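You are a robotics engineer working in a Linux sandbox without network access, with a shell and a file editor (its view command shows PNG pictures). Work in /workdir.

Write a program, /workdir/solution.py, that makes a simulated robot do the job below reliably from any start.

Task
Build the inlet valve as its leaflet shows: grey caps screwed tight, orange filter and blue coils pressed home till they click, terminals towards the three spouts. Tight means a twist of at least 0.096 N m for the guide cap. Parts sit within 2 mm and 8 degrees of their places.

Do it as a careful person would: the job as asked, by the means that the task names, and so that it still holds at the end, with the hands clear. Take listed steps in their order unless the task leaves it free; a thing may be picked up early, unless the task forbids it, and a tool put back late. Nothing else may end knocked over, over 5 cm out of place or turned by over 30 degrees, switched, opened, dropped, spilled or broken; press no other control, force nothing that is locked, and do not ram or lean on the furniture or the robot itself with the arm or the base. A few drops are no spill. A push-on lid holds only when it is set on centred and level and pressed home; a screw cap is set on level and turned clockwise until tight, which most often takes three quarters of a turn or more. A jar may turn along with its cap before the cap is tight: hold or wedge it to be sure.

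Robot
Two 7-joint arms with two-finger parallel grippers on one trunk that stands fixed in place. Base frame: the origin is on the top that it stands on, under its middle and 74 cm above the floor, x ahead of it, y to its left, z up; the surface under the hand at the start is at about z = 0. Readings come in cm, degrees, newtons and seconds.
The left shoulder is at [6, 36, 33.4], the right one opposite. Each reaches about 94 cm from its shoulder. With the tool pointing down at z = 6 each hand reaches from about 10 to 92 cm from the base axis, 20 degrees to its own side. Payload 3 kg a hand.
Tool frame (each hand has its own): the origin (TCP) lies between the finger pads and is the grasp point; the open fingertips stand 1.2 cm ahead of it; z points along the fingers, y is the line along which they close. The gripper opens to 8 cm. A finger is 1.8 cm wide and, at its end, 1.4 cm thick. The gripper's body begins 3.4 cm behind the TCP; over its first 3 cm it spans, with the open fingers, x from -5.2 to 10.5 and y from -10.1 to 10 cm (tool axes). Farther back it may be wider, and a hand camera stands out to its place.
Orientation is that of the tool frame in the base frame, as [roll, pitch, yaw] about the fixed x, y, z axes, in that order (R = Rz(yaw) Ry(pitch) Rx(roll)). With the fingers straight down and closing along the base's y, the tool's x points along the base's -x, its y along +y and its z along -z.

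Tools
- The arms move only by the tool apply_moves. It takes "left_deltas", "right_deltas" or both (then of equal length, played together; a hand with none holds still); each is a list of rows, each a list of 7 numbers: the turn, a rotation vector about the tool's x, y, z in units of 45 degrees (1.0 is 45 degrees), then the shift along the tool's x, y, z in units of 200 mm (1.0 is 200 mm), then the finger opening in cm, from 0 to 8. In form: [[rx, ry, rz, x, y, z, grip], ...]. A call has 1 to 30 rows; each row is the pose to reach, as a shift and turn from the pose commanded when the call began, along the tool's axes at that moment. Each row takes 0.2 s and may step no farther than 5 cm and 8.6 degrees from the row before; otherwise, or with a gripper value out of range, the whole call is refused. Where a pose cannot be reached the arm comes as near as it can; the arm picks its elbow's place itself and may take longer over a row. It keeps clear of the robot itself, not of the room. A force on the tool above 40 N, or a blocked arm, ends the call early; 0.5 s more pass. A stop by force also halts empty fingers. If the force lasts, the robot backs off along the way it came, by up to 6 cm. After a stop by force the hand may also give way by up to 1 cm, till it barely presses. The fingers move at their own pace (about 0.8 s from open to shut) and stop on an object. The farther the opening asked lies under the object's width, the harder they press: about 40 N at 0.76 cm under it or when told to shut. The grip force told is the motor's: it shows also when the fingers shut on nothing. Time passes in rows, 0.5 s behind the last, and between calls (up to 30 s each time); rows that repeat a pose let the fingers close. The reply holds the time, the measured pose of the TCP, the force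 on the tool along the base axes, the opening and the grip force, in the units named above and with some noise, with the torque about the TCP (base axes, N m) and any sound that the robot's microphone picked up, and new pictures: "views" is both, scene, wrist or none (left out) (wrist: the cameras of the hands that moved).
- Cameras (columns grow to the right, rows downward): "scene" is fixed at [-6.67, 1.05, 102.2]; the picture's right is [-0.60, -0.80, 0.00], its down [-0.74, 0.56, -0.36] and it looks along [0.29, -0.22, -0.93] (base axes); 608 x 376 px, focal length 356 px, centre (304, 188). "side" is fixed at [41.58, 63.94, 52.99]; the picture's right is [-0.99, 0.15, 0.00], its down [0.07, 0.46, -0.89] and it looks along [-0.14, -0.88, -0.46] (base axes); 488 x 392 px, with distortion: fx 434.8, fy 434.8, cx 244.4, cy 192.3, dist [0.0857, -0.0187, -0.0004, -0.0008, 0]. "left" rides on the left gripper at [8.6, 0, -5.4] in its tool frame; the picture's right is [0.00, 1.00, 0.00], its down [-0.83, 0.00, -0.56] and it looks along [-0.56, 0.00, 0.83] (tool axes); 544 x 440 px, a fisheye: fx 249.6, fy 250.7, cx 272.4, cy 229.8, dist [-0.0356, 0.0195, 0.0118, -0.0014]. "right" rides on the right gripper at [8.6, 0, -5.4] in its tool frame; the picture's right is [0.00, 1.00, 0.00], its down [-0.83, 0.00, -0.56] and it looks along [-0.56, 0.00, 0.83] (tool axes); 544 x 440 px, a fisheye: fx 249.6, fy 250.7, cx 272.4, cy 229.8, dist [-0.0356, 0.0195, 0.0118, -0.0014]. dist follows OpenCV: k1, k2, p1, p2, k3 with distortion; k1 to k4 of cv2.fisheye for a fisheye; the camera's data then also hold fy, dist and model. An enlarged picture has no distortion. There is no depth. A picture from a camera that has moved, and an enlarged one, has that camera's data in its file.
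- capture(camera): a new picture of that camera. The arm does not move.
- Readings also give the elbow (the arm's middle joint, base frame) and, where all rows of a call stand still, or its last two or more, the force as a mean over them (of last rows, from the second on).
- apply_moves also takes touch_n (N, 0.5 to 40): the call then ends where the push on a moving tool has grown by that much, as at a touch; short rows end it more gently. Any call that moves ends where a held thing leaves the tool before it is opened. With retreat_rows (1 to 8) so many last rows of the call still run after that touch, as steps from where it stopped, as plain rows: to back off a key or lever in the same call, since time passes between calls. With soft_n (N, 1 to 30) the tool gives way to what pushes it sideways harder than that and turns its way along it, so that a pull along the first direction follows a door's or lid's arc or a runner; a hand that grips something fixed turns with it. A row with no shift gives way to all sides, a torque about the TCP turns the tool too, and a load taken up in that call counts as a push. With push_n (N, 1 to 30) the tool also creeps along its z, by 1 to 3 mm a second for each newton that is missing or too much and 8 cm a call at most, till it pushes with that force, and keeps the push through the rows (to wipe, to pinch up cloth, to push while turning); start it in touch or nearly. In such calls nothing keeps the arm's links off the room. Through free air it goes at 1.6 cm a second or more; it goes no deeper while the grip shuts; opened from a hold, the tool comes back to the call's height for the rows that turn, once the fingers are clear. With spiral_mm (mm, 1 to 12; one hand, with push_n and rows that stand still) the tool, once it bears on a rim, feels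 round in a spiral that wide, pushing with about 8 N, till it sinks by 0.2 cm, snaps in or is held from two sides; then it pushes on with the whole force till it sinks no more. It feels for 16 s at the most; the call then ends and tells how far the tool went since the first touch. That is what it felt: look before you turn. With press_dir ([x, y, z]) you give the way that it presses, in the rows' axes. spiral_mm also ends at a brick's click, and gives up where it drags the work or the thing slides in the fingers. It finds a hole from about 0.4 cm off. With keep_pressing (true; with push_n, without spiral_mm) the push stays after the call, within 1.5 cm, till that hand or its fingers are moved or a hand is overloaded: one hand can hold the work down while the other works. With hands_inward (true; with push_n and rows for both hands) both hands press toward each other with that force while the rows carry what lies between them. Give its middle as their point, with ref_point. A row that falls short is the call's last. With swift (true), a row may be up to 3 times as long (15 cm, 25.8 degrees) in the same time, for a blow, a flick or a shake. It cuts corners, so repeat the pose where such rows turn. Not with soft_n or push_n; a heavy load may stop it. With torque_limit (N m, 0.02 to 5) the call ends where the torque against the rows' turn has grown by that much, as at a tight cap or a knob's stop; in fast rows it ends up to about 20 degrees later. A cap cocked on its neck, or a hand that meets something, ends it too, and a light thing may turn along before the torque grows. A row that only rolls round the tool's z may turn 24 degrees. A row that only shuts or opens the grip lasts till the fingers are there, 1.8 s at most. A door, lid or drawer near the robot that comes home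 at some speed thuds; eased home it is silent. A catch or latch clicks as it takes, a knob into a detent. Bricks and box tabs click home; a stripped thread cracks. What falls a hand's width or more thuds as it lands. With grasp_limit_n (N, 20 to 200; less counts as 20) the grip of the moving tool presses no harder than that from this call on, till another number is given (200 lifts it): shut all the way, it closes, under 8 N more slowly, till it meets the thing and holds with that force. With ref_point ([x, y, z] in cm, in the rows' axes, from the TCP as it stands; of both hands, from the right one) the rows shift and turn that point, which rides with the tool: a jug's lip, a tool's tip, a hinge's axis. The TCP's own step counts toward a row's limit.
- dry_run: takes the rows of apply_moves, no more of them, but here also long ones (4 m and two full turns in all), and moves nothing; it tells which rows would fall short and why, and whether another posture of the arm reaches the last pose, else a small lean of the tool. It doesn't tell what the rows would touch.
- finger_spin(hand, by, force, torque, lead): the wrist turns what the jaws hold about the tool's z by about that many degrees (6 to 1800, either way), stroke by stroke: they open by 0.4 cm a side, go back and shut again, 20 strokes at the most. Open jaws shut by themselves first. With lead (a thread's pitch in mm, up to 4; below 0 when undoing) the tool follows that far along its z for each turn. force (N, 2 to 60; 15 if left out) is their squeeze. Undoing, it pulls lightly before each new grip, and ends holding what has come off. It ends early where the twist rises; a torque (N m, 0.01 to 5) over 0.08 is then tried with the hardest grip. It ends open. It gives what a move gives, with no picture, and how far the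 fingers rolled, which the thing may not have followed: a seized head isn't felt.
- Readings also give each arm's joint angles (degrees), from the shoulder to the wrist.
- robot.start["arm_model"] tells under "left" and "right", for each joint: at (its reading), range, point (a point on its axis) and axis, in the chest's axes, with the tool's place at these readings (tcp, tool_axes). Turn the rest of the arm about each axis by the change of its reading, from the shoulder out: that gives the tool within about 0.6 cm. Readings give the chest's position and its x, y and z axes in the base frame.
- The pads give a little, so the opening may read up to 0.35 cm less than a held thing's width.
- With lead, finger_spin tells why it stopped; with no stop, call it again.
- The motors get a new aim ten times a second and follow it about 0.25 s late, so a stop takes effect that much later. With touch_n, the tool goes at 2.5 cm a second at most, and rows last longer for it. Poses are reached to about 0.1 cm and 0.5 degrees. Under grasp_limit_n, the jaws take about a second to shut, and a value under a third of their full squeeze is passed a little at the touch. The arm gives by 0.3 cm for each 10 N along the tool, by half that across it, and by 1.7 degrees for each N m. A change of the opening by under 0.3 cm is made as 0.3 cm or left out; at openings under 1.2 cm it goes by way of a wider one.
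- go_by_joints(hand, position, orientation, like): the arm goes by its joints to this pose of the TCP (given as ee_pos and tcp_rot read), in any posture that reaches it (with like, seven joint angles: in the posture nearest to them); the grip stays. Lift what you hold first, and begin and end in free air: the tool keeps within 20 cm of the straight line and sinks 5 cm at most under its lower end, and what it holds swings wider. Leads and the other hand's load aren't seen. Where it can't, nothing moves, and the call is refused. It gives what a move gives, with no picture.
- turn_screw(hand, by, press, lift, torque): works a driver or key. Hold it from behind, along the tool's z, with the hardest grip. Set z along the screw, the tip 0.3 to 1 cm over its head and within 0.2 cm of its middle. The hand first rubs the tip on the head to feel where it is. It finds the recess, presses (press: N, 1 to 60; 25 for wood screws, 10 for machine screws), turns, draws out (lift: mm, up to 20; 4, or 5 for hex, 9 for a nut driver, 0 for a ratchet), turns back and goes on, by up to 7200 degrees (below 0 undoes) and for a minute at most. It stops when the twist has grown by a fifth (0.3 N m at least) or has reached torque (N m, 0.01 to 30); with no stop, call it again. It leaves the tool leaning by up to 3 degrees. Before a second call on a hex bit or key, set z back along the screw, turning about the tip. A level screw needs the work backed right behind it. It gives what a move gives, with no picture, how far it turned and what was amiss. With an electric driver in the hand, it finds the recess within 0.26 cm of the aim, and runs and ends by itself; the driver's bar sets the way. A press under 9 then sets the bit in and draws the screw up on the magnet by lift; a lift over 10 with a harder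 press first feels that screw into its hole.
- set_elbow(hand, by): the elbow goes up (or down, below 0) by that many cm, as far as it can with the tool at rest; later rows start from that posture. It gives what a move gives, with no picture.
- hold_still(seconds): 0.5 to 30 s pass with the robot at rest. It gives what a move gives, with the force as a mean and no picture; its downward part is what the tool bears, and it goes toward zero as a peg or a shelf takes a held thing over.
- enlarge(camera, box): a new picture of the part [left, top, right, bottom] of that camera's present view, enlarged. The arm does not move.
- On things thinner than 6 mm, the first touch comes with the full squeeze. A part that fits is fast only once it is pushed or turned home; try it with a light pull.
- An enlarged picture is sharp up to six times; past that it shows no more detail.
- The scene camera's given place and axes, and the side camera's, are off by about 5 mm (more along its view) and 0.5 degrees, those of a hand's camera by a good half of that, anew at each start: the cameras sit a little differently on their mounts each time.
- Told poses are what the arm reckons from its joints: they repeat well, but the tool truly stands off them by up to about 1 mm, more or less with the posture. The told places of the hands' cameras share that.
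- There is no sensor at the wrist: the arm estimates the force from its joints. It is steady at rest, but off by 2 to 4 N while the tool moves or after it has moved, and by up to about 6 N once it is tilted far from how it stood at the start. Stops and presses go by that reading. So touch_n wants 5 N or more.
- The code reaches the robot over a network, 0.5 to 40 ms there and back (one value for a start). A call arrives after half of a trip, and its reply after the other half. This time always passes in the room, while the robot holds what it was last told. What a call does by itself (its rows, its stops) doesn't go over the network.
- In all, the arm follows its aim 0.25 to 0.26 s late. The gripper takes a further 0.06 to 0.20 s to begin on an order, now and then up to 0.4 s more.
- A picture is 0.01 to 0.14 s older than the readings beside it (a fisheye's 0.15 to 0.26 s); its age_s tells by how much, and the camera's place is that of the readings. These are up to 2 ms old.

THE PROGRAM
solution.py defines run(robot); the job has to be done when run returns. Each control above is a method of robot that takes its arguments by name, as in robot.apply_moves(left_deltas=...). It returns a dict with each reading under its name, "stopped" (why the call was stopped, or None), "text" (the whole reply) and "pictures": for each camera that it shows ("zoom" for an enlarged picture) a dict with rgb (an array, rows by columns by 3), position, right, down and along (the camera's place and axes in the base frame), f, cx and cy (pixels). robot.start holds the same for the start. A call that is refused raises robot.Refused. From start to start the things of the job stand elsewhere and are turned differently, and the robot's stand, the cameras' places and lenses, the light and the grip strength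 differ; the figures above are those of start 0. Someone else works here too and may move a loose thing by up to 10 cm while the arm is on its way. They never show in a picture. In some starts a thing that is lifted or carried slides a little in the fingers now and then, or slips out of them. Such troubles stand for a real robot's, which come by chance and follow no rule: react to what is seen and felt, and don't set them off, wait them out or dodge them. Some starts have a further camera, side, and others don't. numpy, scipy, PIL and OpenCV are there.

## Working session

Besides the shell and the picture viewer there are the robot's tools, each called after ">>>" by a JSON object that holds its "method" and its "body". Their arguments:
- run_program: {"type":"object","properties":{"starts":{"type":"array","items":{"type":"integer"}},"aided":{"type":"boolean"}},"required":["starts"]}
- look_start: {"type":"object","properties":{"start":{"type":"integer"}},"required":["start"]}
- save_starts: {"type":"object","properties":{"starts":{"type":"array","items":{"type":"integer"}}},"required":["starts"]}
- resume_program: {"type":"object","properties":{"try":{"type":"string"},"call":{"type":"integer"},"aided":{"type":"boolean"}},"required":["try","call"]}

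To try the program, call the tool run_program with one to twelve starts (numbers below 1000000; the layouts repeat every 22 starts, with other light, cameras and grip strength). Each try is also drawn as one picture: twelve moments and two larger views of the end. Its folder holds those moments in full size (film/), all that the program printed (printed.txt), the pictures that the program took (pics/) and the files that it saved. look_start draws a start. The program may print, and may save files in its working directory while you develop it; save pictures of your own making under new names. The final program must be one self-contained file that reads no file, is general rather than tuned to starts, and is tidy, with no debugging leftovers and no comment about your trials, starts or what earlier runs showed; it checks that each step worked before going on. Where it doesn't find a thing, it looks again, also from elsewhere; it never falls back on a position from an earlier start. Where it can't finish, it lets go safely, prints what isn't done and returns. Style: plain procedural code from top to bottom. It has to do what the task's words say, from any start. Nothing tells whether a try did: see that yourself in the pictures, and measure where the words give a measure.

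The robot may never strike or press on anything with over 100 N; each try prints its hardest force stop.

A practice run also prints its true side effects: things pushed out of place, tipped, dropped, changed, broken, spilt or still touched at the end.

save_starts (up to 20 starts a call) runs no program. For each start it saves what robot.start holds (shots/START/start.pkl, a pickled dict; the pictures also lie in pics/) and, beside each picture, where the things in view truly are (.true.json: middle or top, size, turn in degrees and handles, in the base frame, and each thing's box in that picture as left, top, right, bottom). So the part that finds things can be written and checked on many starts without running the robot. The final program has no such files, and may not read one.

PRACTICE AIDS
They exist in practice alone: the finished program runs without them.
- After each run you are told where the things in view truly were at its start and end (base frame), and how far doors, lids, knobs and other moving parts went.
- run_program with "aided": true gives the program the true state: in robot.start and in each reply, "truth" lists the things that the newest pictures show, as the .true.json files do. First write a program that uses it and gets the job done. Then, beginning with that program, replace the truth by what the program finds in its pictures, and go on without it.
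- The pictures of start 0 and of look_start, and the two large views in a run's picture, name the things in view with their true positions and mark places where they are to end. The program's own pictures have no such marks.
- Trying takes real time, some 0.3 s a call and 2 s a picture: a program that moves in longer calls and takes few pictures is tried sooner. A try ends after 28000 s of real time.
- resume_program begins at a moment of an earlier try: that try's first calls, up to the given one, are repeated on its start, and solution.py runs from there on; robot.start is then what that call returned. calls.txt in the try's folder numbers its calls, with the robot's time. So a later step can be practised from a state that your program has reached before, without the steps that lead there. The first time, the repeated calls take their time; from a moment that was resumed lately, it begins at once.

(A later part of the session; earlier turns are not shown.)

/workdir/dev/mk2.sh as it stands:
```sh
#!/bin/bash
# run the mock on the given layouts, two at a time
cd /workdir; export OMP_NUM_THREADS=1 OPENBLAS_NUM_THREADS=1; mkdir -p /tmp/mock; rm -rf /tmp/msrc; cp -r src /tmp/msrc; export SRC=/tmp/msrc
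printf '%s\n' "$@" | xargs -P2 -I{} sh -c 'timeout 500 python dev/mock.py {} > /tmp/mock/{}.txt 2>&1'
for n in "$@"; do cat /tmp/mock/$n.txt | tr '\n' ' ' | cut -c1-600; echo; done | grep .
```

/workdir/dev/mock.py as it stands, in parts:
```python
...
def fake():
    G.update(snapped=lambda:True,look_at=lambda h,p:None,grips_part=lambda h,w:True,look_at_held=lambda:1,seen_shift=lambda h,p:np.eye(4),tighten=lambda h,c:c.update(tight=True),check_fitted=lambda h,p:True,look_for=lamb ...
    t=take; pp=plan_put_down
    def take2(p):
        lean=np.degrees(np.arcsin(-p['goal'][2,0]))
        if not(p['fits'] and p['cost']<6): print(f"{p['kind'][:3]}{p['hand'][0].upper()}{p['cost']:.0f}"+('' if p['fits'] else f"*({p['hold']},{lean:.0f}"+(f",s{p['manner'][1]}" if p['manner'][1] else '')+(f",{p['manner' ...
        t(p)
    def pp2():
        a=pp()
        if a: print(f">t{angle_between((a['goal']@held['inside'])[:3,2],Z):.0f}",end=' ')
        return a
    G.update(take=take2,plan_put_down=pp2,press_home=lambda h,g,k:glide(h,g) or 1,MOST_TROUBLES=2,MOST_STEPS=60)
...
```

```bash
cd /workdir; sed -i 's/grips_part=lambda h,w:True/grips_part=lambda h,w,squarely=0:True/' dev/mock.py; time dev/mk2.sh 13 8
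```

```text
 # 13 left: coiR22*(0,10,s5,((-0.5,0),(0,10),False))h7 >t0 capR33*(2,20,s-10,((1,0.65),(0,-10),False))h8 >t103 diaL9h9E diaL4*(0,-20) >t0 capR8*(0,10) >t45 capL17*(0,-0,s-15) >t110 capL7*(0,20)E >t36 capL20*(1,30)E >t115 capL10*(0,-0) >t46 coiL7*(0,30) >t0 coiR8*(2,-0) >t0 | legs 120 238s 13 
 # 8 right: coiR12*(0,-40,s-30)h12 >t0 diaR13 diaR24h6 diaR8*(0,10)h9 >t0 pluR9h9o1.0 pluR10h9 capR10*(0,10) >t45 capR17*(1,-20)h12 >t111 capR9*(0,-0) >t46 capR16*(2,-0) >t110 capR6*(0,10) >t46 coiR4*(0,20,s-15) >t0 coiR7*(2,-0) >t0 | legs 88 128s 13 
real	4m1.805s
user	6m8.125s
sys	0m0.470s
```

>>> {"method": "run_program", "body": {"starts": [48,52,55,56,58,59,62,63,64,65,79,68]}}

```text
start 48: the program ran to its end; ended at 1490 s after 833 calls; force stops 0; side effects: none; picture: runs/044_start48/film.png
truly, at the start (base frame, cm): valve diaphragm middle [33.5, -40.9, 0.7], turned -89.0 degrees; valve plunger middle [25.3, -1.0, 1.9], turned 90.0 degrees; valve diaphragm middle [15.8, -11.5, 0.7], turned -115.0 degrees; valve plunger middle [29.5, -1.0, 1.9], turned 90.0 degrees; valve diaphragm middle [48.9, 2.0, 0.7], turned -12.0 degrees; valve plunger middle [33.7, -1.0, 1.9], turned 90.0 degrees; guide cap middle [21.4, -28.8, 1.3], turned -32.0 degrees; valve coil middle [39.3, -50.7, 1.4], turned 80.0 degrees; guide cap middle [22.4, -51.7, 1.3], turned 78.0 degrees; valve coil middle [43.4, -25.5, 1.4], turned 21.0 degrees; guide cap middle [41.1, -13.7, 1.3], turned 148.0 degrees; valve coil middle [22.6, -38.9, 1.4], turned -25.0 degrees; inlet filter middle [44.2, 6.1, 1.4], turned -8.0 degrees; valve leaflet middle [60.8, -23.4, 13.3], turned -95.0 degrees; blue plug middle [32.4, 11.8, 3.1], turned 90.0 degrees; brown plug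 middle [28.6, 11.8, 3.1], turned 90.0 degrees
truly, at the end (base frame, cm): valve diaphragm middle [31.0, -28.7, 3.8], turned -14.0 degrees; valve plunger middle [31.0, -23.5, 5.2], turned 165.0 degrees; valve diaphragm middle [31.0, -23.5, 3.8], turned -178.0 degrees; valve plunger middle [31.0, -18.3, 5.2], turned 90.0 degrees; valve diaphragm middle [31.0, -18.3, 3.8], turned -25.0 degrees; valve plunger middle [31.0, -28.7, 5.2], turned 165.0 degrees; guide cap middle [31.0, -23.5, 5.3], turned -64.0 degrees; valve coil middle [30.3, -28.7, 6.1], turned -90.0 degrees; guide cap middle [31.0, -18.3, 5.3], turned 64.0 degrees; valve coil middle [30.3, -23.5, 6.1], turned -90.0 degrees; guide cap middle [31.0, -28.7, 5.3], turned -9.0 degrees; valve coil middle [30.3, -18.3, 6.1], turned -90.0 degrees; inlet filter middle [36.6, -23.5, 4.5], turned 90.0 degrees
the fingers did not close on the cap
a cap is not where it was thought to be
The valve is built.

start 52: the program ran to its end; ended at 1456 s after 822 calls; force stops 0; side effects: none; picture: runs/044_start52/film.png
truly, at the start (base frame, cm): valve diaphragm middle [39.8, -14.4, 0.7], turned -177.0 degrees; valve plunger middle [25.3, -21.0, 1.9], turned 90.0 degrees; valve diaphragm middle [19.4, -27.3, 0.7], turned 86.0 degrees; valve plunger middle [29.5, -21.0, 1.9], turned 90.0 degrees; valve diaphragm middle [23.2, -32.0, 0.7], turned -47.0 degrees; valve plunger middle [33.7, -21.0, 1.9], turned 90.0 degrees; guide cap middle [15.8, -56.9, 1.3], turned 56.0 degrees; valve coil middle [18.2, -44.0, 1.4], turned -90.0 degrees; guide cap middle [24.5, -52.0, 1.8], turned 34.0 degrees; valve coil middle [45.6, -42.6, 1.4], turned 138.0 degrees; guide cap middle [42.4, -35.1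, 1.3], turned -27.0 degrees; valve coil middle [45.0, -52.4, 1.4], turned 171.0 degrees; inlet filter middle [40.7, -18.8, 1.4], turned -107.0 degrees; valve leaflet middle [61.4, -41.6, 13.3], turned -85.0 degrees; blue plug middle [32.4, -8.2, 3.1], turned 90.0 degrees; brown plug middle [28.6, -8.2, 3.1], turned 90.0 degrees
truly, at the end (base frame, cm): valve diaphragm middle [31.0, -43.5, 3.8], turned -176.0 degrees; valve plunger middle [31.0, -48.7, 5.2], turned 15.0 degrees; valve diaphragm middle [31.1, -38.3, 3.8], turned 135.0 degrees; valve plunger middle [31.1, -38.3, 5.2], turned 30.0 degrees; valve diaphragm middle [31.0, -48.7, 3.8], turned 90.0 degrees; valve plunger middle [31.0, -43.5, 5.2], turned 12.0 degrees; guide cap middle [31.0, -43.5, 5.3], turned -5.0 degrees; valve coil middle [30.3, -43.5, 6.1], turned -90.0 degrees; guide cap middle [31.0, -48.7, 5.3], turned -112.0 degrees; valve coil middle [30.3, -38.3, 6.1], turned -90.0 degrees; guide cap middle [31.0, -38.3, 5.3], turned 18.0 degrees; valve coil middle [30.3, -48.7, 6.1], turned -90.0 degrees; inlet filter middle [36.6, -43.5, 4.5], turned 91.0 degrees
The valve is built.

start 55: the program ran to its end; ended at 1965 s after 1027 calls; force stops 1, the hardest at 40 N; side effects: none; picture: runs/044_start55/film.png
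truly, at the start (base frame, cm): valve diaphragm middle [39.6, -4.9, 0.7], turned 25.0 degrees; valve plunger middle [25.3, -1.0, 1.9], turned 90.0 degrees; valve diaphragm middle [23.5, -39.1, 0.7], turned 75.0 degrees; valve plunger middle [29.5, -1.0, 1.9], turned 90.0 degrees; valve diaphragm middle [18.8, -7.2, 0.7], turned -125.0 degrees; valve plunger middle [33.7, -1.0, 1.9], turned 90.0 degrees; guide cap middle [28.4, -49.0, 1.3], turned 163.0 degrees; valve coil middle [17.8, -33.9, 1.4], turned 120.0 degrees; guide cap middle [43.9, -19.8, 1.3], turned -99.0 degrees; valve coil middle [18.5, -25.7, 1.4], turned -133.0 degrees; guide cap middle [53.0, -45.5, 1.3], turned 153.0 degrees; valve coil middle [42.4, -40.8, 1.4], turned 119.0 degrees; inlet filter middle [46.9, -27.0, 1.4], turned -120.0 degrees; valve leaflet middle [60.4, -17.7, 13.3], turned -91.0 degrees; blue plug middle [32.4, 11.8, 3.1], turned 90.0 degrees; brown plug middle [28.6, 11.8, 3.1], turned 90.0 degrees
truly, at the end (base frame, cm): valve diaphragm middle [31.0, -23.5, 3.8], turned -34.0 degrees; valve plunger middle [31.1, -23.5, 5.2], turned 165.0 degrees; valve diaphragm middle [31.0, -28.7, 3.8], turned -118.0 degrees; valve plunger middle [31.0, -18.2, 5.2], turned 166.0 degrees; valve diaphragm middle [31.0, -18.3, 3.8], turned -126.0 degrees; valve plunger middle [31.0, -28.7, 5.2], turned 165.0 degrees; guide cap middle [31.0, -18.3, 5.3], turned -158.0 degrees; valve coil middle [30.3, -23.5, 6.1], turned -90.0 degrees; guide cap middle [31.0, -23.5, 5.3], turned -108.0 degrees; valve coil middle [30.3, -18.3, 6.1], turned -90.0 degrees; guide cap middle [31.0, -28.7, 5.3], turned 64.0 degrees; valve coil middle [30.3, -28.7, 6.1], turned -90.0 degrees; inlet filter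 middle [36.6, -23.5, 4.5], turned 91.0 degrees
the left hand was stopped in row 2 (left hand): the held thing left the tool; the commande
the right hand does not get to where it should
the fingers did not close on the diaphragm
a diaphragm is not where it was thought to be
the left hand was stopped in row 2 (left hand): the held thing left the tool; the commande
the left hand was stopped in row 2 (left hand): the force on the tool changed by as much a
the left hand was stopped in row 3 (left hand): the force on the tool changed by as much a
the left hand was stopped in row 2 (left hand): the force on the tool changed by as much a
The valve is built.

start 56: the program ran to its end; ended at 1399 s after 802 calls; force stops 0; side effects: none; picture: runs/044_start56/film.png
truly, at the start (base frame, cm): valve diaphragm middle [15.9, 5.6, 0.7], turned -128.0 degrees; valve plunger middle [25.3, -1.0, 1.9], turned 90.0 degrees; valve diaphragm middle [15.9, -24.4, 0.7], turned -75.0 degrees; valve plunger middle [29.5, -1.0, 1.9], turned 90.0 degrees; valve diaphragm middle [29.3, -10.4, 0.7], turned -93.0 degrees; valve plunger middle [33.7, -1.0, 1.9], turned 90.0 degrees; guide cap middle [41.2, -19.3, 1.3], turned -132.0 degrees; valve coil middle [23.7, -46.6, 1.4], turned 140.0 degrees; guide cap middle [20.1, -13.2, 1.3], turned -149.0 degrees; valve coil middle [42.0, -43.3, 1.4], turned -82.0 degrees; guide cap middle [42.9, -27.0, 1.3], turned 109.0 degrees; valve coil middle [45.4, -52.2, 1.4], turned 66.0 degrees; inlet filter middle [22.0, -19.6, 1.4], turned -18.0 degrees; valve leaflet middle [60.2, -24.6, 13.3], turned -96.0 degrees; blue plug middle [32.4, 11.8, 3.1], turned 90.0 degrees; brown plug middle [28.6, 11.8, 3.1], turned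 90.0 degrees
truly, at the end (base frame, cm): valve diaphragm middle [31.0, -18.3, 3.8], turned 165.0 degrees; valve plunger middle [31.0, -23.5, 5.2], turned 165.0 degrees; valve diaphragm middle [31.0, -28.7, 3.8], turned 117.0 degrees; valve plunger middle [31.1, -28.7, 5.2], turned 164.0 degrees; valve diaphragm middle [31.0, -23.5, 3.8], turned -96.0 degrees; valve plunger middle [31.0, -18.3, 5.2], turned 89.0 degrees; guide cap middle [31.0, -18.3, 5.3], turned -38.0 degrees; valve coil middle [30.3, -18.3, 6.1], turned -90.0 degrees; guide cap middle [31.0, -23.5, 5.3], turned -24.0 degrees; valve coil middle [30.3, -23.5, 6.1], turned -90.0 degrees; guide cap middle [31.0, -28.7, 5.3], turned 107.0 degrees; valve coil middle [30.3, -28.7, 6.1], turned -90.0 degrees; inlet filter middle [36.6, -23.5, 4.5], turned -90.0 degrees
The valve is built.

start 58: the program ran to its end; ended at 1432 s after 828 calls; force stops 0; side effects: none; picture: runs/044_start58/film.png
truly, at the start (base frame, cm): valve diaphragm middle [43.3, -26.0, 0.7], turned -122.0 degrees; valve plunger middle [25.3, -1.0, 1.9], turned 90.0 degrees; valve diaphragm middle [22.3, -17.2, 0.7], turned -125.0 degrees; valve plunger middle [29.5, -1.0, 1.9], turned 90.0 degrees; valve diaphragm middle [24.0, -30.8, 0.7], turned 24.0 degrees; valve plunger middle [33.7, -1.0, 1.9], turned 90.0 degrees; guide cap middle [41.4, -50.4, 1.3], turned -57.0 degrees; valve coil middle [19.3, -55.0, 1.4], turned -115.0 degrees; guide cap middle [46.2, -41.4, 1.3], turned -73.0 degrees; valve coil middle [16.6, -25.8, 1.4], turned 56.0 degrees; guide cap middle [34.8, -40.1, 1.3], turned 130.0 degrees; valve coil middle [27.9, -48.9, 1.4], turned -14.0 degrees; inlet filter middle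 [16.2, -4.2, 1.4], turned -79.0 degrees; valve leaflet middle [61.5, -26.4, 13.3], turned -89.0 degrees; blue plug middle [32.4, 11.8, 3.1], turned 90.0 degrees
truly, at the end (base frame, cm): valve diaphragm middle [31.0, -23.5, 3.8], turned -76.0 degrees; valve plunger middle [31.0, -23.5, 5.2], turned 89.0 degrees; valve diaphragm middle [31.0, -18.3, 3.8], turned -126.0 degrees; valve plunger middle [31.0, -28.6, 5.2], turned 120.0 degrees; valve diaphragm middle [31.0, -28.7, 3.8], turned -67.0 degrees; valve plunger middle [31.0, -18.3, 5.2], turned 90.0 degrees; guide cap middle [31.0, -18.3, 5.3], turned -40.0 degrees; valve coil middle [30.3, -23.5, 6.1], turned -90.0 degrees; guide cap middle [31.0, -28.7, 5.3], turned 7.0 degrees; valve coil middle [30.3, -28.7, 6.1], turned -90.0 degrees; guide cap middle [31.0, -23.5, 5.3], turned 18.0 degrees; valve coil middle [30.3, -18.3, 6.1], turned -90.0 degrees; inlet filter middle [36.6, -23.5, 4.5], turned -90.0 degrees
the coil does not go in
the left hand does not get to where it should
The valve is built.

start 59: the program ran to its end; ended at 1552 s after 854 calls; force stops 0; side effects: none; picture: runs/044_start59/film.png
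truly, at the start (base frame, cm): valve diaphragm middle [43.8, -24.2, 0.7], turned 123.0 degrees; valve plunger middle [25.3, -21.0, 1.9], turned 90.0 degrees; valve diaphragm middle [20.2, -14.0, 0.7], turned -165.0 degrees; valve plunger middle [29.5, -21.0, 1.9], turned 90.0 degrees; valve diaphragm middle [35.8, -26.1, 0.7], turned 50.0 degrees; valve plunger middle [33.7, -21.0, 1.9], turned 90.0 degrees; guide cap middle [14.1, -51.4, 1.3], turned 147.0 degrees; valve coil middle [43.3, -45.8, 1.4], turned -163.0 degrees; guide cap middle [43.4, -58.9, 1.3], turned -112.0 degrees; valve coil middle [23.4, -70.1, 1.4], turned 44.0 degrees; guide cap middle [19.9, -37.0, 1.3], turned 122.0 degrees; valve coil middle [43.5, -33.2, 1.4], turned -16.0 degrees; inlet filter middle [20.8, -26.2, 1.4], turned 94.0 degrees; valve leaflet middle [60.7, -52.6, 13.3], turned -98.0 degrees; blue plug middle [32.4, -8.2, 3.1], turned 90.0 degrees; brown plug middle [28.6, -8.2, 3.1], turned 90.0 degrees
truly, at the end (base frame, cm): valve diaphragm middle [31.0, -43.5, 3.8], turned -36.0 degrees; valve plunger middle [31.1, -48.7, 5.2], turned -176.0 degrees; valve diaphragm middle [31.0, -48.7, 3.8], turned -92.0 degrees; valve plunger middle [31.0, -38.3, 5.2], turned 114.0 degrees; valve diaphragm middle [31.0, -38.3, 3.8], turned -62.0 degrees; valve plunger middle [31.0, -43.5, 5.2], turned 24.0 degrees; guide cap middle [31.0, -38.3, 5.3], turned 63.0 degrees; valve coil middle [30.3, -48.7, 6.1], turned -90.0 degrees; guide cap middle [31.0, -48.7, 5.3], turned 69.0 degrees; valve coil middle [30.3, -43.5, 6.1], turned -90.0 degrees; guide cap middle [31.0, -43.5, 5.3], turned -129.0 degrees; valve coil middle [30.3, -38.3, 6.1], turned -90.0 degrees; inlet filter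 middle [36.6, -43.5, 4.5], turned -91.0 degrees
The valve is built.

start 62: the program ran to its end; ended at 1550 s after 887 calls; force stops 0; side effects: none; picture: runs/044_start62/film.png
truly, at the start (base frame, cm): valve diaphragm middle [18.5, -19.6, 0.7], turned 133.0 degrees; valve plunger middle [25.3, -1.0, 1.9], turned 90.0 degrees; valve diaphragm middle [42.6, 2.6, 0.7], turned 123.0 degrees; valve plunger middle [29.5, -1.0, 1.9], turned 90.0 degrees; valve diaphragm middle [26.4, -9.7, 0.7], turned -122.0 degrees; valve plunger middle [33.7, -1.0, 1.9], turned 90.0 degrees; guide cap middle [25.0, -45.1, 1.3], turned -76.0 degrees; valve coil middle [20.5, -27.3, 1.4], turned -42.0 degrees; guide cap middle [39.7, -51.7, 1.3], turned -10.0 degrees; valve coil middle [35.9, -43.7, 1.4], turned 2.0 degrees; guide cap middle [44.4, -44.2, 1.3], turned -57.0 degrees; valve coil middle [23.9, -53.0, 1.4], turned 178.0 degrees; inlet filter middle [51.6, 0.7, 1.4], turned 173.0 degrees; valve leaflet middle [61.3, -24.2, 13.3], turned -86.0 degrees; blue plug middle [32.4, 11.8, 3.1], turned 90.0 degrees; brown plug middle [28.6, 11.8, 3.1], turned 90.0 degrees
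truly, at the end (base frame, cm): valve diaphragm middle [31.0, -28.7, 3.8], turned 135.0 degrees; valve plunger middle [31.0, -28.7, 5.2], turned 163.0 degrees; valve diaphragm middle [31.0, -18.3, 3.8], turned 31.0 degrees; valve plunger middle [31.0, -18.3, 5.2], turned 90.0 degrees; valve diaphragm middle [31.0, -23.5, 3.8], turned -94.0 degrees; valve plunger middle [31.0, -23.5, 5.2], turned 90.0 degrees; guide cap middle [31.0, -23.5, 5.3], turned -40.0 degrees; valve coil middle [30.3, -23.5, 6.1], turned -91.0 degrees; guide cap middle [31.0, -28.7, 5.3], turned 35.0 degrees; valve coil middle [30.3, -18.3, 6.1], turned -90.0 degrees; guide cap middle [31.0, -18.3, 5.3], turned -144.0 degrees; valve coil middle [30.3, -28.7, 6.1], turned -90.0 degrees; inlet filter middle [36.6, -23.5, 4.5], turned -91.0 degrees
a filter is not where it was thought to be
the left hand was stopped in row 2 (left hand): the force on the tool changed by as much a
The valve is built.

start 63: the program ran to its end; ended at 1500 s after 829 calls; force stops 0; side effects: none; picture: runs/044_start63/film.png
truly, at the start (base frame, cm): valve diaphragm middle [43.1, -6.4, 0.7], turned -88.0 degrees; valve plunger middle [25.3, -1.0, 1.9], turned 90.0 degrees; valve diaphragm middle [16.0, -4.2, 0.7], turned 109.0 degrees; valve plunger middle [29.5, -1.0, 1.9], turned 90.0 degrees; valve diaphragm middle [42.4, 6.3, 0.7], turned -63.0 degrees; valve plunger middle [33.7, -1.0, 1.9], turned 90.0 degrees; guide cap middle [34.6, -56.8, 1.3], turned -133.0 degrees; valve coil middle [27.7, -44.4, 1.4], turned 26.0 degrees; guide cap middle [18.8, -28.9, 1.3], turned 139.0 degrees; valve coil middle [46.3, -25.1, 1.4], turned 121.0 degrees; guide cap middle [36.3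, -4.6, 1.3], turned 72.0 degrees; valve coil middle [22.5, -52.4, 1.4], turned -57.0 degrees; inlet filter middle [17.5, -14.0, 1.4], turned -130.0 degrees; valve leaflet middle [61.3, -22.9, 13.3], turned -88.0 degrees; blue plug middle [32.4, 11.8, 3.1], turned 90.0 degrees; brown plug middle [28.6, 11.8, 3.1], turned 90.0 degrees
truly, at the end (base frame, cm): valve diaphragm middle [31.0, -23.5, 3.8], turned -88.0 degrees; valve plunger middle [31.0, -23.4, 5.2], turned 90.0 degrees; valve diaphragm middle [31.0, -18.3, 3.8], turned 93.0 degrees; valve plunger middle [31.0, -28.7, 5.2], turned 133.0 degrees; valve diaphragm middle [31.0, -28.7, 3.8], turned -83.0 degrees; valve plunger middle [31.0, -18.3, 5.2], turned 90.0 degrees; guide cap middle [31.0, -23.5, 5.3], turned -106.0 degrees; valve coil middle [30.3, -18.3, 6.1], turned -90.0 degrees; guide cap middle [31.0, -28.7, 5.3], turned -167.0 degrees; valve coil middle [30.3, -23.5, 6.1], turned -91.0 degrees; guide cap middle [31.0, -18.3, 5.3], turned 33.0 degrees; valve coil middle [30.3, -28.7, 6.1], turned -90.0 degrees; inlet filter middle [36.6, -23.5, 4.5], turned -90.0 degrees
the fingers did not close on the filter
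a filter is not where it was thought to be
The valve is built.

start 64: the program ran to its end; ended at 1815 s after 894 calls; force stops 1, the hardest at 40 N; side effects: none; picture: runs/044_start64/film.png
truly, at the start (base frame, cm): valve diaphragm middle [15.6, 5.8, 0.7], turned 71.0 degrees; valve plunger middle [25.3, -1.0, 1.9], turned 90.0 degrees; valve diaphragm middle [33.2, -6.5, 0.7], turned -19.0 degrees; valve plunger middle [29.5, -1.0, 1.9], turned 90.0 degrees; valve diaphragm middle [21.9, -17.6, 0.7], turned -137.0 degrees; valve plunger middle [33.7, -1.0, 1.9], turned 90.0 degrees; guide cap middle [42.6, -25.3, 1.3], turned -10.0 degrees; valve coil middle [42.0, -43.6, 1.4], turned -77.0 degrees; guide cap middle [34.9, -54.6, 1.3], turned 50.0 degrees; valve coil middle [16.0, -24.7, 1.4], turned 67.0 degrees; guide cap middle [19.2, -47.7, 1.3], turned 93.0 degrees; valve coil middle [28.1, -42.6, 1.4], turned -59.0 degrees; inlet filter middle [43.9, -5.4, 1.4], turned 60.0 degrees; valve leaflet middle [59.2, -32.6, 13.3], turned -97.0 degrees; blue plug middle [32.4, 11.8, 3.1], turned 90.0 degrees; brown plug middle [28.6, 11.8, 3.1], turned 90.0 degrees
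truly, at the end (base frame, cm): valve diaphragm middle [31.0, -28.7, 3.8], turned -118.0 degrees; valve plunger middle [31.0, -18.2, 5.2], turned 165.0 degrees; valve diaphragm middle [31.0, -23.5, 3.8], turned -19.0 degrees; valve plunger middle [31.0, -28.7, 5.2], turned 166.0 degrees; valve diaphragm middle [31.0, -18.3, 3.8], turned -137.0 degrees; valve plunger middle [31.0, -23.5, 5.2], turned 0.0 degrees; guide cap middle [31.0, -18.3, 5.3], turned -2.0 degrees; valve coil middle [30.3, -23.5, 6.1], turned -90.0 degrees; guide cap middle [31.0, -28.7, 5.3], turned 53.0 degrees; valve coil middle [30.3, -28.7, 6.1], turned -89.0 degrees; guide cap middle [31.0, -23.5, 5.3], turned -83.0 degrees; valve coil middle [30.3, -18.3, 6.1], turned -91.0 degrees; inlet filter middle [36.6, -23.5, 4.5], turned 90.0 degrees
a filter is not where it was thought to be
the left hand was stopped in row 11 (left hand): the force on the tool changed by as much 
the left hand was stopped in row 11 (left hand): the force on the tool changed by as much 
the left hand was stopped in row 11 (left hand): the force on the tool changed by as much 
the left hand was stopped in row 11 (left hand): the force on the tool changed by as much 
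the left hand was stopped in row 11 (left hand): the force on the tool changed by as much 
the left hand was stopped in row 11 (left hand): the force on the tool changed by as much 
the left hand was stopped in row 11 (left hand): the force on the tool changed by as much 
the left hand was stopped in row 11 (left hand): the force on the tool changed by as much 
the left hand was stopped in row 11 (left hand): the force on the tool changed by as much 
the left hand was stopped in row 11 (left hand): the force on the tool changed by as much 
the left hand was stopped in row 11 (left hand): the force on the tool changed by as much 
the left hand was stopped in row 11 (left hand): the force on the tool changed by as much 
the left hand was stopped in row 11 (left hand): the force on the tool changed by as much 
the left hand was stopped in row 11 (left hand): the force on the tool changed by as much 
the left hand was stopped in row 11 (left hand): the force on the tool changed by as much 
the left hand was stopped in row 11 (left hand): the force on the tool changed by as much 
the left hand was stopped in row 11 (left hand): the force on the tool changed by as much 
the left hand was stopped in row 11 (left hand): the force on the tool changed by as much 
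the left hand was stopped in row 11 (left hand): the force on the tool changed by as much 
the left hand was stopped in row 11 (left hand): the force on the tool changed by as much 
the left hand was stopped in row 11 (left hand): the force on the tool changed by as much 
The valve is built.

start 65: the program ran to its end; ended at 2798 s after 1623 calls; force stops 1, the hardest at 40 N; side effects: none; picture: runs/044_start65/film.png
truly, at the start (base frame, cm): valve diaphragm middle [39.6, 13.0, 0.7], turned -30.0 degrees; valve plunger middle [20.3, 4.0, 1.9], turned 90.0 degrees; valve diaphragm middle [20.9, -3.4, 0.7], turned -137.0 degrees; valve plunger middle [24.5, 4.0, 1.9], turned 90.0 degrees; valve diaphragm middle [12.5, -16.1, 0.7], turned -17.0 degrees; valve plunger middle [28.7, 4.0, 1.9], turned 90.0 degrees; guide cap middle [39.0, -9.1, 1.3], turned 79.0 degrees; valve coil middle [26.1, -33.5, 1.4], turned 5.0 degrees; guide cap middle [21.0, -41.6, 1.3], turned -112.0 degrees; valve coil middle [29.2, -40.8, 1.4], turned 144.0 degrees; guide cap middle [39.5, -18.5, 1.3], turned -103.0 degrees; valve coil middle [20.3, -34.4, 1.4], turned 103.0 degrees; inlet filter middle [39.7, -27.2, 1.4], turned -109.0 degrees; valve leaflet middle [54.6, -22.2, 13.3], turned -89.0 degrees; blue plug middle [27.4, 16.8, 3.1], turned 90.0 degrees; brown plug middle [23.6, 16.8, 3.1], turned 90.0 degrees
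truly, at the end (base frame, cm): valve diaphragm middle [26.0, -18.5, 3.8], turned 65.0 degrees; valve plunger middle [26.0, -23.6, 5.2], turned 45.0 degrees; valve diaphragm middle [26.0, -13.3, 3.8], turned -139.0 degrees; valve plunger middle [26.0, -13.3, 5.2], turned 91.0 degrees; valve diaphragm middle [26.0, -23.7, 3.8], turned 64.0 degrees; valve plunger middle [26.0, -18.4, 5.2], turned -120.0 degrees; guide cap middle [26.0, -18.5, 5.3], turned 19.0 degrees; valve coil middle [25.3, -23.7, 6.1], turned -90.0 degrees; guide cap middle [26.0, -13.3, 5.3], turned 128.0 degrees; valve coil middle [25.3, -13.3, 6.1], turned -90.0 degrees; guide cap middle [26.0, -23.7, 5.3], turned 135.0 degrees; valve coil middle [25.3, -18.5, 6.1], turned -90.0 degrees; inlet filter middle [31.6, -18.5, 4.5], turned -91.0 degrees
The valve is built.

start 79: the program ran to its end; ended at 1450 s after 774 calls; force stops 0; side effects: none; picture: runs/044_start79/film.png
truly, at the start (base frame, cm): valve diaphragm middle [22.0, -32.1, 0.7], turned -48.0 degrees; valve plunger middle [25.3, -1.0, 1.9], turned 90.0 degrees; valve diaphragm middle [15.5, -16.0, 0.7], turned -54.0 degrees; valve plunger middle [29.5, -1.0, 1.9], turned 90.0 degrees; valve diaphragm middle [28.4, 6.9, 0.7], turned -179.0 degrees; valve plunger middle [33.7, -1.0, 1.9], turned 90.0 degrees; guide cap middle [8.5, -24.2, 1.3], turned -102.0 degrees; valve coil middle [18.2, -51.3, 1.4], turned -11.0 degrees; guide cap middle [17.4, -41.6, 1.3], turned 77.0 degrees; valve coil middle [45.6, -35.9, 1.4], turned -170.0 degrees; guide cap middle [39.8, -47.2, 1.3], turned 45.0 degrees; valve coil middle [25.3, -40.0, 1.4], turned 108.0 degrees; inlet filter middle [20.9, -23.9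, 1.4], turned -141.0 degrees; valve leaflet middle [61.0, -27.7, 13.3], turned -90.0 degrees; blue plug middle [32.4, 11.8, 3.1], turned 90.0 degrees
truly, at the end (base frame, cm): valve diaphragm middle [31.0, -18.3, 3.8], turned 23.0 degrees; valve plunger middle [31.0, -18.2, 5.2], turned 166.0 degrees; valve diaphragm middle [31.0, -23.5, 3.8], turned 59.0 degrees; valve plunger middle [31.1, -28.7, 5.2], turned 165.0 degrees; valve diaphragm middle [31.1, -28.7, 3.8], turned -20.0 degrees; valve plunger middle [31.1, -23.5, 5.2], turned 0.0 degrees; guide cap middle [31.0, -28.7, 5.3], turned 7.0 degrees; valve coil middle [30.3, -23.5, 6.1], turned -90.0 degrees; guide cap middle [31.0, -18.3, 5.3], turned -114.0 degrees; valve coil middle [30.3, -28.7, 6.1], turned -91.0 degrees; guide cap middle [31.0, -23.5, 5.3], turned -147.0 degrees; valve coil middle [30.3, -18.3, 6.1], turned -90.0 degrees; inlet filter middle [36.6, -23.5, 4.5], turned -90.0 degrees
The valve is built.

start 68: the program ran to its end; ended at 1388 s after 755 calls; force stops 1, the hardest at 40 N; side effects: none; picture: runs/044_start68/film.png
truly, at the start (base frame, cm): valve diaphragm middle [42.5, -7.0, 0.7], turned -13.0 degrees; valve plunger middle [25.3, -1.0, 1.9], turned 90.0 degrees; valve diaphragm middle [46.6, 3.0, 0.7], turned 71.0 degrees; valve plunger middle [29.5, -1.0, 1.9], turned 90.0 degrees; valve diaphragm middle [20.2, -10.2, 0.7], turned 145.0 degrees; valve plunger middle [33.7, -1.0, 1.9], turned 90.0 degrees; guide cap middle [36.8, -47.5, 1.3], turned -3.0 degrees; valve coil middle [21.9, -35.0, 1.4], turned -127.0 degrees; guide cap middle [12.4, -49.4, 1.3], turned -149.0 degrees; valve coil middle [32.7, -41.0, 1.4], turned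 22.0 degrees; guide cap middle [15.7, -18.4, 1.3], turned 118.0 degrees; valve coil middle [45.3, -32.9, 1.4], turned 91.0 degrees; inlet filter middle [46.3, -16.4, 1.4], turned 97.0 degrees; valve leaflet middle [61.4, -25.5, 13.3], turned -92.0 degrees; blue plug middle [32.4, 11.8, 3.1], turned 90.0 degrees; brown plug middle [28.6, 11.8, 3.1], turned 90.0 degrees
truly, at the end (base frame, cm): valve diaphragm middle [31.0, -28.7, 3.8], turned -8.0 degrees; valve plunger middle [31.1, -23.5, 5.2], turned -164.0 degrees; valve diaphragm middle [31.0, -18.3, 3.8], turned -14.0 degrees; valve plunger middle [31.0, -18.3, 5.2], turned -160.0 degrees; valve diaphragm middle [31.0, -23.5, 3.8], turned 128.0 degrees; valve plunger middle [31.0, -28.7, 5.2], turned 167.0 degrees; guide cap middle [31.0, -28.7, 5.3], turned -78.0 degrees; valve coil middle [30.3, -28.7, 6.1], turned -90.0 degrees; guide cap middle [31.0, -18.3, 5.3], turned -104.0 degrees; valve coil middle [30.3, -18.3, 6.1], turned -90.0 degrees; guide cap middle [31.0, -23.5, 5.3], turned 8.0 degrees; valve coil middle [30.3, -23.5, 6.1], turned -90.0 degrees; inlet filter middle [36.6, -23.5, 4.5], turned 89.0 degrees
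the right hand was stopped in row 1 (right hand): the force on the tool passed its limit a
the left hand was stopped in row 3 (left hand): the force on the tool changed by as much a
the fingers did not close on the diaphragm
a diaphragm is not where it was thought to be
a cap is not where it was thought to be
The valve is built.
```

```bash
cd /workdir; n=$(grep -n "stopped in row 11" runs/044_start64/log.txt | head -1 | cut -d: -f1); sed -n "$((n-16)),$((n+24))p" runs/044_start64/log.txt | cut -c1-210; echo ......; n=$(grep -n "stopped in row 11" runs/044_start64/log.txt | tail -1 | cut -d: -f1); sed -n "$((n-6)),$((n+30))p" runs/044_start64/log.txt | cut -c1-210
```

```text
  #197 339s ap l n10 {'touch_n': 8} [33.18 -6.52  4.9 ] q[ 20  30  32 133 -38  26  24] F[0.4, 0.5, 3.4] op 2.8 0.1
  #198 340s ap l n3 {'touch_n': 8} [33.2  -6.42  2.41] q[ 23  33  29 132 -41  23  26] F[-0.7, 0.2, 1.7] op 2.8 0.0
  #199 342s ap l n4 {'touch_n': 8} [33.2  -6.41  1.9 ] q[ 24  34  28 131 -41  24  27] F[-0.7, -0.2, 0.8] op 2.8 0.1
  #200 343s ap l n1 {'grasp_limit_n': 20} [33.19 -6.42  1.9 ] q[ 24  34  28 131 -41  24  27] F[-0.7, -0.1, 1.1] op 0.52 33.0
  #201 344s ap l n2 {'touch_n': 15} [33.16 -6.42  3.89] q[ 22  31  31 132 -38  25  25] F[0.1, 1.0, 2.8] op 0.56 21.5
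  #202 346s ap l n4  [33.14 -6.45 13.95] q[ 10  16  46 136 -20  35  12] F[-1.2, -0.2, 1.6] op 0.57 21.6
 fit[68] look_at_held diaphragm share 0.70 at [33.1  -6.55 12.72] tilt 1.5 moved [-0.03 -0.03 -0.01] [-0.1   1.15  0.07] 
STEP #204
INSERT ('diaphragm', 0.0, 0.0) #204
  #205 350s go l dq 3  [ 34.42 -29.34  13.97] q[ 26  59  57  83 -52  66  32] F[1.2, 0.9, 2.5] op 0.57 22.0
 fit[69] seen_shift valve share 0.78 at [ 32.34 -23.37   2.17] tilt 0.1 moved [-0.    0.02 -0.01] [-0.01 -0.02 -0.07] 
  #208 352s ap l n3  [ 30.88 -23.38  14.06] q[ 16  52  61 102 -52  60  38] F[-0.8, -0.4, 1.1] op 0.57 21.5
  #209 356s ap l n8 {'touch_n': 8} [ 30.9  -23.39   6.74] q[ 20  57  54 101 -57  54  40] F[-0.3, -0.8, 2.2] op 0.56 21.4
 fit[70] look_at_held diaphragm share 0.74 at [ 30.9  -23.44   5.43] tilt 1.6 moved [-0.02 -0.03  0.03] [-0.08  1.47  0.06] 
 goal [ 30.92 -23.35   5.05]
  #212 358s ap l n1 {'touch_n': 8} [ 30.96 -23.25   6.04] q[ 21  57  53 101 -57  53  40] F[-0.5, -0.8, 1.7] op 0.56 22.0
  #213 362s ap l n11 {'touch_n': 6} [ 30.87 -23.38   4.98] q[ 21  59  53 100 -59  53  40] F[-1.6, -0.3, 3.1] op 0.56 21.7 stopped in row 11 (left hand): TOUCH
 LEFT diaphragm [-0.05 -0.03 -0.07] True
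  #214 362s ap l n1  [ 30.87 -23.37   4.97] q[ 21  59  53 100 -59  53  40] F[-1.5, -0.3, 2.4] op 1.76 0.0
  #215 364s ap l n2 {'touch_n': 15} [ 30.95 -23.4    6.95] q[ 20  57  54 101 -57  54  40] F[0.2, 0.1, 1.6] op 1.76 0.1
  #216 365s ap l n3  [ 30.89 -23.37  14.08] q[ 16  52  61 102 -52  59  38] F[1.2, -0.1, 0.5] op 1.76 0.0
 fit[71] share_from diaphragm share 0.88 at [ 30.89 -23.39   3.79] tilt 2.0 moved [-0.04 -0.02 -0.01] [-0.95 -1.8   0.  ] 
STEP #218
TAKE diaphragm left at [ 21.8  -17.54   0.65] hold 0 0 ((0, 0), (0, 0), False) lean -0 fits True cost 3.0 open 2.8 way 3 h14 #218 real 1280
  #219 370s ap l n1  [ 30.87 -23.38  14.03] q[ 16  52  61 102 -52  59  38] F[0.8, -0.2, 0.6] op 2.76 0.1
  #220 371s go l dq 3  [ 27.67 -10.71  13.98] q[-11  53  78 129 -65  59  32] F[0.5, -0.7, 1.6] op 2.76 0.1
  #221 373s ap l n4  [ 21.81 -17.57  13.97] q[  5  55  75 120 -64  62  38] F[-2.6, 0.0, 2.2] op 2.76 0.1
 search look_at diaphragm 1.03 [ 21.78 -17.48   0.65] off 0.07 tilt 0
 fit[72] look_at diaphragm share 0.89 at [ 21.79 -17.5    0.65] tilt 0.0 moved [ 0.01 -0.03  0.  ] [-0.01 -0.01 -0.06] 
  #224 375s ap l n1  [ 21.85 -17.53  13.99] q[  4  55  75 121 -64  61  38] F[-1.5, -0.1, 2.3] op 2.76 0.1
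  #225 379s ap l n10 {'touch_n': 8} [ 21.72 -17.52   4.93] q[ 11  60  63 119 -72  54  42] F[-0.3, 1.2, 1.5] op 2.76 0.0
  #226 380s ap l n3 {'touch_n': 8} [ 21.85 -17.45   2.4 ] q[ 13  63  61 117 -75  54  42] F[0.7, 0.8, 0.8] op 2.76 0.1
  #227 382s ap l n4 {'touch_n': 8} [ 21.74 -17.47   1.9 ] q[ 13  63  60 117 -76  53  43] F[-0.6, 0.2, 2.2] op 2.76 0.1
  #228 384s ap l n1 {'grasp_limit_n': 20} [ 21.74 -17.46   1.93] q[ 13  63  60 117 -76  53  43] F[-0.4, 0.6, 2.8] op 0.58 19.6
  #229 385s ap l n2 {'touch_n': 15} [ 21.72 -17.46   3.85] q[ 12  61  62 118 -74  54  42] F[-2.0, 1.2, 2.2] op 0.58 19.2
  #230 386s ap l n4  [ 21.8  -17.51  14.02] q[  4  54  75 121 -64  61  38] F[0.0, 0.0, 1.8] op 0.58 19.7
  #231 387s ap l n3  [ 27.56 -10.68  14.11] q[-11  52  78 129 -64  59  32] F[0.3, -0.3, 1.9] op 0.58 19.1
 fit[73] look_at_held diaphragm share 0.71 at [ 27.62 -10.75  12.79] tilt 1.3 moved [-0.02 -0.05 -0.  ] [-0.05  1.16  0.01] 
STEP #233
INSERT ('diaphragm', 0.0, 5.2) #233
  #234 391s go l dq 2  [ 32.69 -24.84  13.96] q[ 22  48  53  98 -45  57  17] F[-1.6, -0.7, 0.2] op 0.58 19.2
......
!! the left hand was stopped in row 11 (left hand): the force on the tool changed by as much as was asked; the commanded pose now lies on the row's line, as far along as the tool got
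  #520 1116s ap l n8 {'touch_n': 15} [53.44  3.28 12.05] q[ 89  39 -56 119  46  47 -55] F[-0.8, -0.6, 1.0] op 1.06 40.3
STEP #520
PUT cap at [53.  0.  0.] lean -0 tilt 110 cost 16.9 goal z 1.46 #520
  #521 1126s go l dq 4  [53.45 -0.79 14.08] q[ 90  40 -56 114  43  50 -50] F[-0.8, -0.9, 1.1] op 1.06 39.8
  #522 1130s ap l n11 {'touch_n': 8} [53.41 -0.71  3.94] q[ 82  50 -45 111  53  43 -55] F[-0.8, 0.3, -0.2] op 1.06 40.0 stopped in row 11 (left hand): TOUCH
!! the left hand was stopped in row 11 (left hand): the force on the tool changed by as much as was asked; the commanded pose now lies on the row's line, as far along as the tool got
  #524 1136s ap l n9 {'touch_n': 15} [53.36 -0.69 12.01] q[ 88  41 -53 114  45  48 -51] F[-0.8, 0.5, 0.1] op 1.06 40.4
STEP #524
PUT cap at [57.  4.  0.] lean -0 tilt 110 cost 15.0 goal z 1.46 #524
  #525 1146s go l dq 4  [57.38  3.29 14.  ] q[ 83  41 -55 112  44  51 -55] F[-3.3, 1.2, 2.8] op 1.06 40.2
  #526 1151s ap l n11 {'touch_n': 8} [57.55  3.22  3.81] q[ 76  51 -45 108  52  44 -59] F[-2.9, -0.4, 8.8] op 1.06 40.2
 fit[107] look_at_held cap share 0.12 at [57.12  3.96  3.6 ] tilt 109.4 moved [0.04 0.   0.06] [ 0.01 -1.21  0.02] 
  #529 1155s ap l n18 {'touch_n': 6} [57.61  3.03  3.45] q[ 76  52 -45 108  53  43 -60] F[-0.9, -0.3, 2.5] op 1.06 40.0 stopped in row 6 (left hand): TOUCH
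  #530 1156s ap l n1  [57.69  3.04  3.6 ] q[ 76  51 -45 108  53  43 -60] F[-1.4, 0.0, 3.6] op 1.75 0.2
  #531 1157s ap l n1  [57.64  3.05  3.55] q[ 76  51 -45 108  53  43 -60] F[-1.0, 0.3, 1.5] op 4.55 0.1
  #532 1158s ap l n2  [57.54  3.05  5.45] q[ 77  49 -46 109  51  44 -59] F[-2.5, -1.2, 1.1] op 4.55 0.1
  #533 1160s ap l n2 {'touch_n': 15} [57.6   3.03  7.48] q[ 78  47 -48 110  49  45 -58] F[-1.3, -0.2, 1.9] op 4.55 0.0
  #534 1161s ap l n3  [57.64  3.06 14.02] q[ 82  41 -54 111  43  50 -54] F[-1.4, 0.0, 1.5] op 4.55 0.0
STEP #534
TAKE cap left at [57.2   3.74  1.31] hold 0 0 ((0, 0), (0, 0), False) lean 10 fits False cost 6.9 open 2.8 way 2 h14 #534 real 2657
  #535 1163s ap l n1  [57.64  3.05 14.  ] q[ 82  41 -54 111  43  50 -54] F[-1.5, -0.3, 1.6] op 2.75 0.0
  #536 1166s go l dq 1  [54.82 15.25 37.8 ] q[  40   13  -10   94  -19  101 -136] F[-1.3, 0.8, 0.4] op 2.75 0.1
  #537 1168s go l dq 1  [57.72  2.85 14.03] q[  -9   42   49  103  -39   64 -183] F[-1.7, 1.5, 2.3] op 2.75 0.1
 fit[108] look_at cap share 0.29 at [57.56  3.4   1.31] tilt 110.5 moved [ 0.36 -0.35 -0.  ] [-0.   -0.   -0.67] 
 search look_at cap 0.82 [58.08  3.48  1.31] off 0.92 tilt 110
 fit[109] look_at cap share 0.84 at [58.08  3.47  1.37] tilt 110.6 moved [ 0.   -0.01  0.06] [ 0.04  0.19 -1.11] 
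  #540 1171s ap l n1  [57.72  2.86 14.04] q[  -9   42   49  103  -39   64 -182] F[-1.6, 1.5, 2.3] op 2.75 0.1
  #541 1172s ap l n1  [58.51  2.63 13.93] q[  -8   43   49  101  -40   65 -183] F[-1.4, 1.0, 0.3] op 2.75 0.2
  #542 1176s ap l n10 {'touch_n': 8} [58.55  2.63  4.56] q[  -4   52   42   99  -46   58 -181] F[0.0, 1.2, 1.4] op 2.75 0.1
  #543 1178s ap l n3 {'touch_n': 8} [58.53  2.6   2.01] q[  -2   54   40   98  -48   56 -180] F[0.3, -0.1, 0.8] op 2.75 0.1
  #544 1179s ap l n4 {'touch_n': 8} [58.54  2.59  1.55] q[  -2   55   40   98  -48   56 -180] F[0.0, 0.2, 1.8] op 2.75 0.0
  #545 1180s ap l n1 {'grasp_limit_n': 200} [58.59  2.61  1.55] q[  -2   55   40   98  -48   56 -180] F[-0.4, 0.2, 2.2] op 1.06 39.8
  #546 1182s ap l n2 {'touch_n': 15} [58.61  2.61  3.56] q[  -3   53   41   99  -47   57 -180] F[-1.4, 0.4, 0.2] op 1.05 40.2
  #547 1183s ap l n4  [58.61  2.65 14.03] q[  -8   43   48  101  -39   64 -184] F[-1.7, 1.5, 1.8] op 1.05 40.4
 fit[110] look_at_held cap share 0.60 at [58.07  3.54 13.81] tilt 109.8 moved [-0.08  0.03 -0.04] [-0.04  0.46  0.21] 
STEP #549
```

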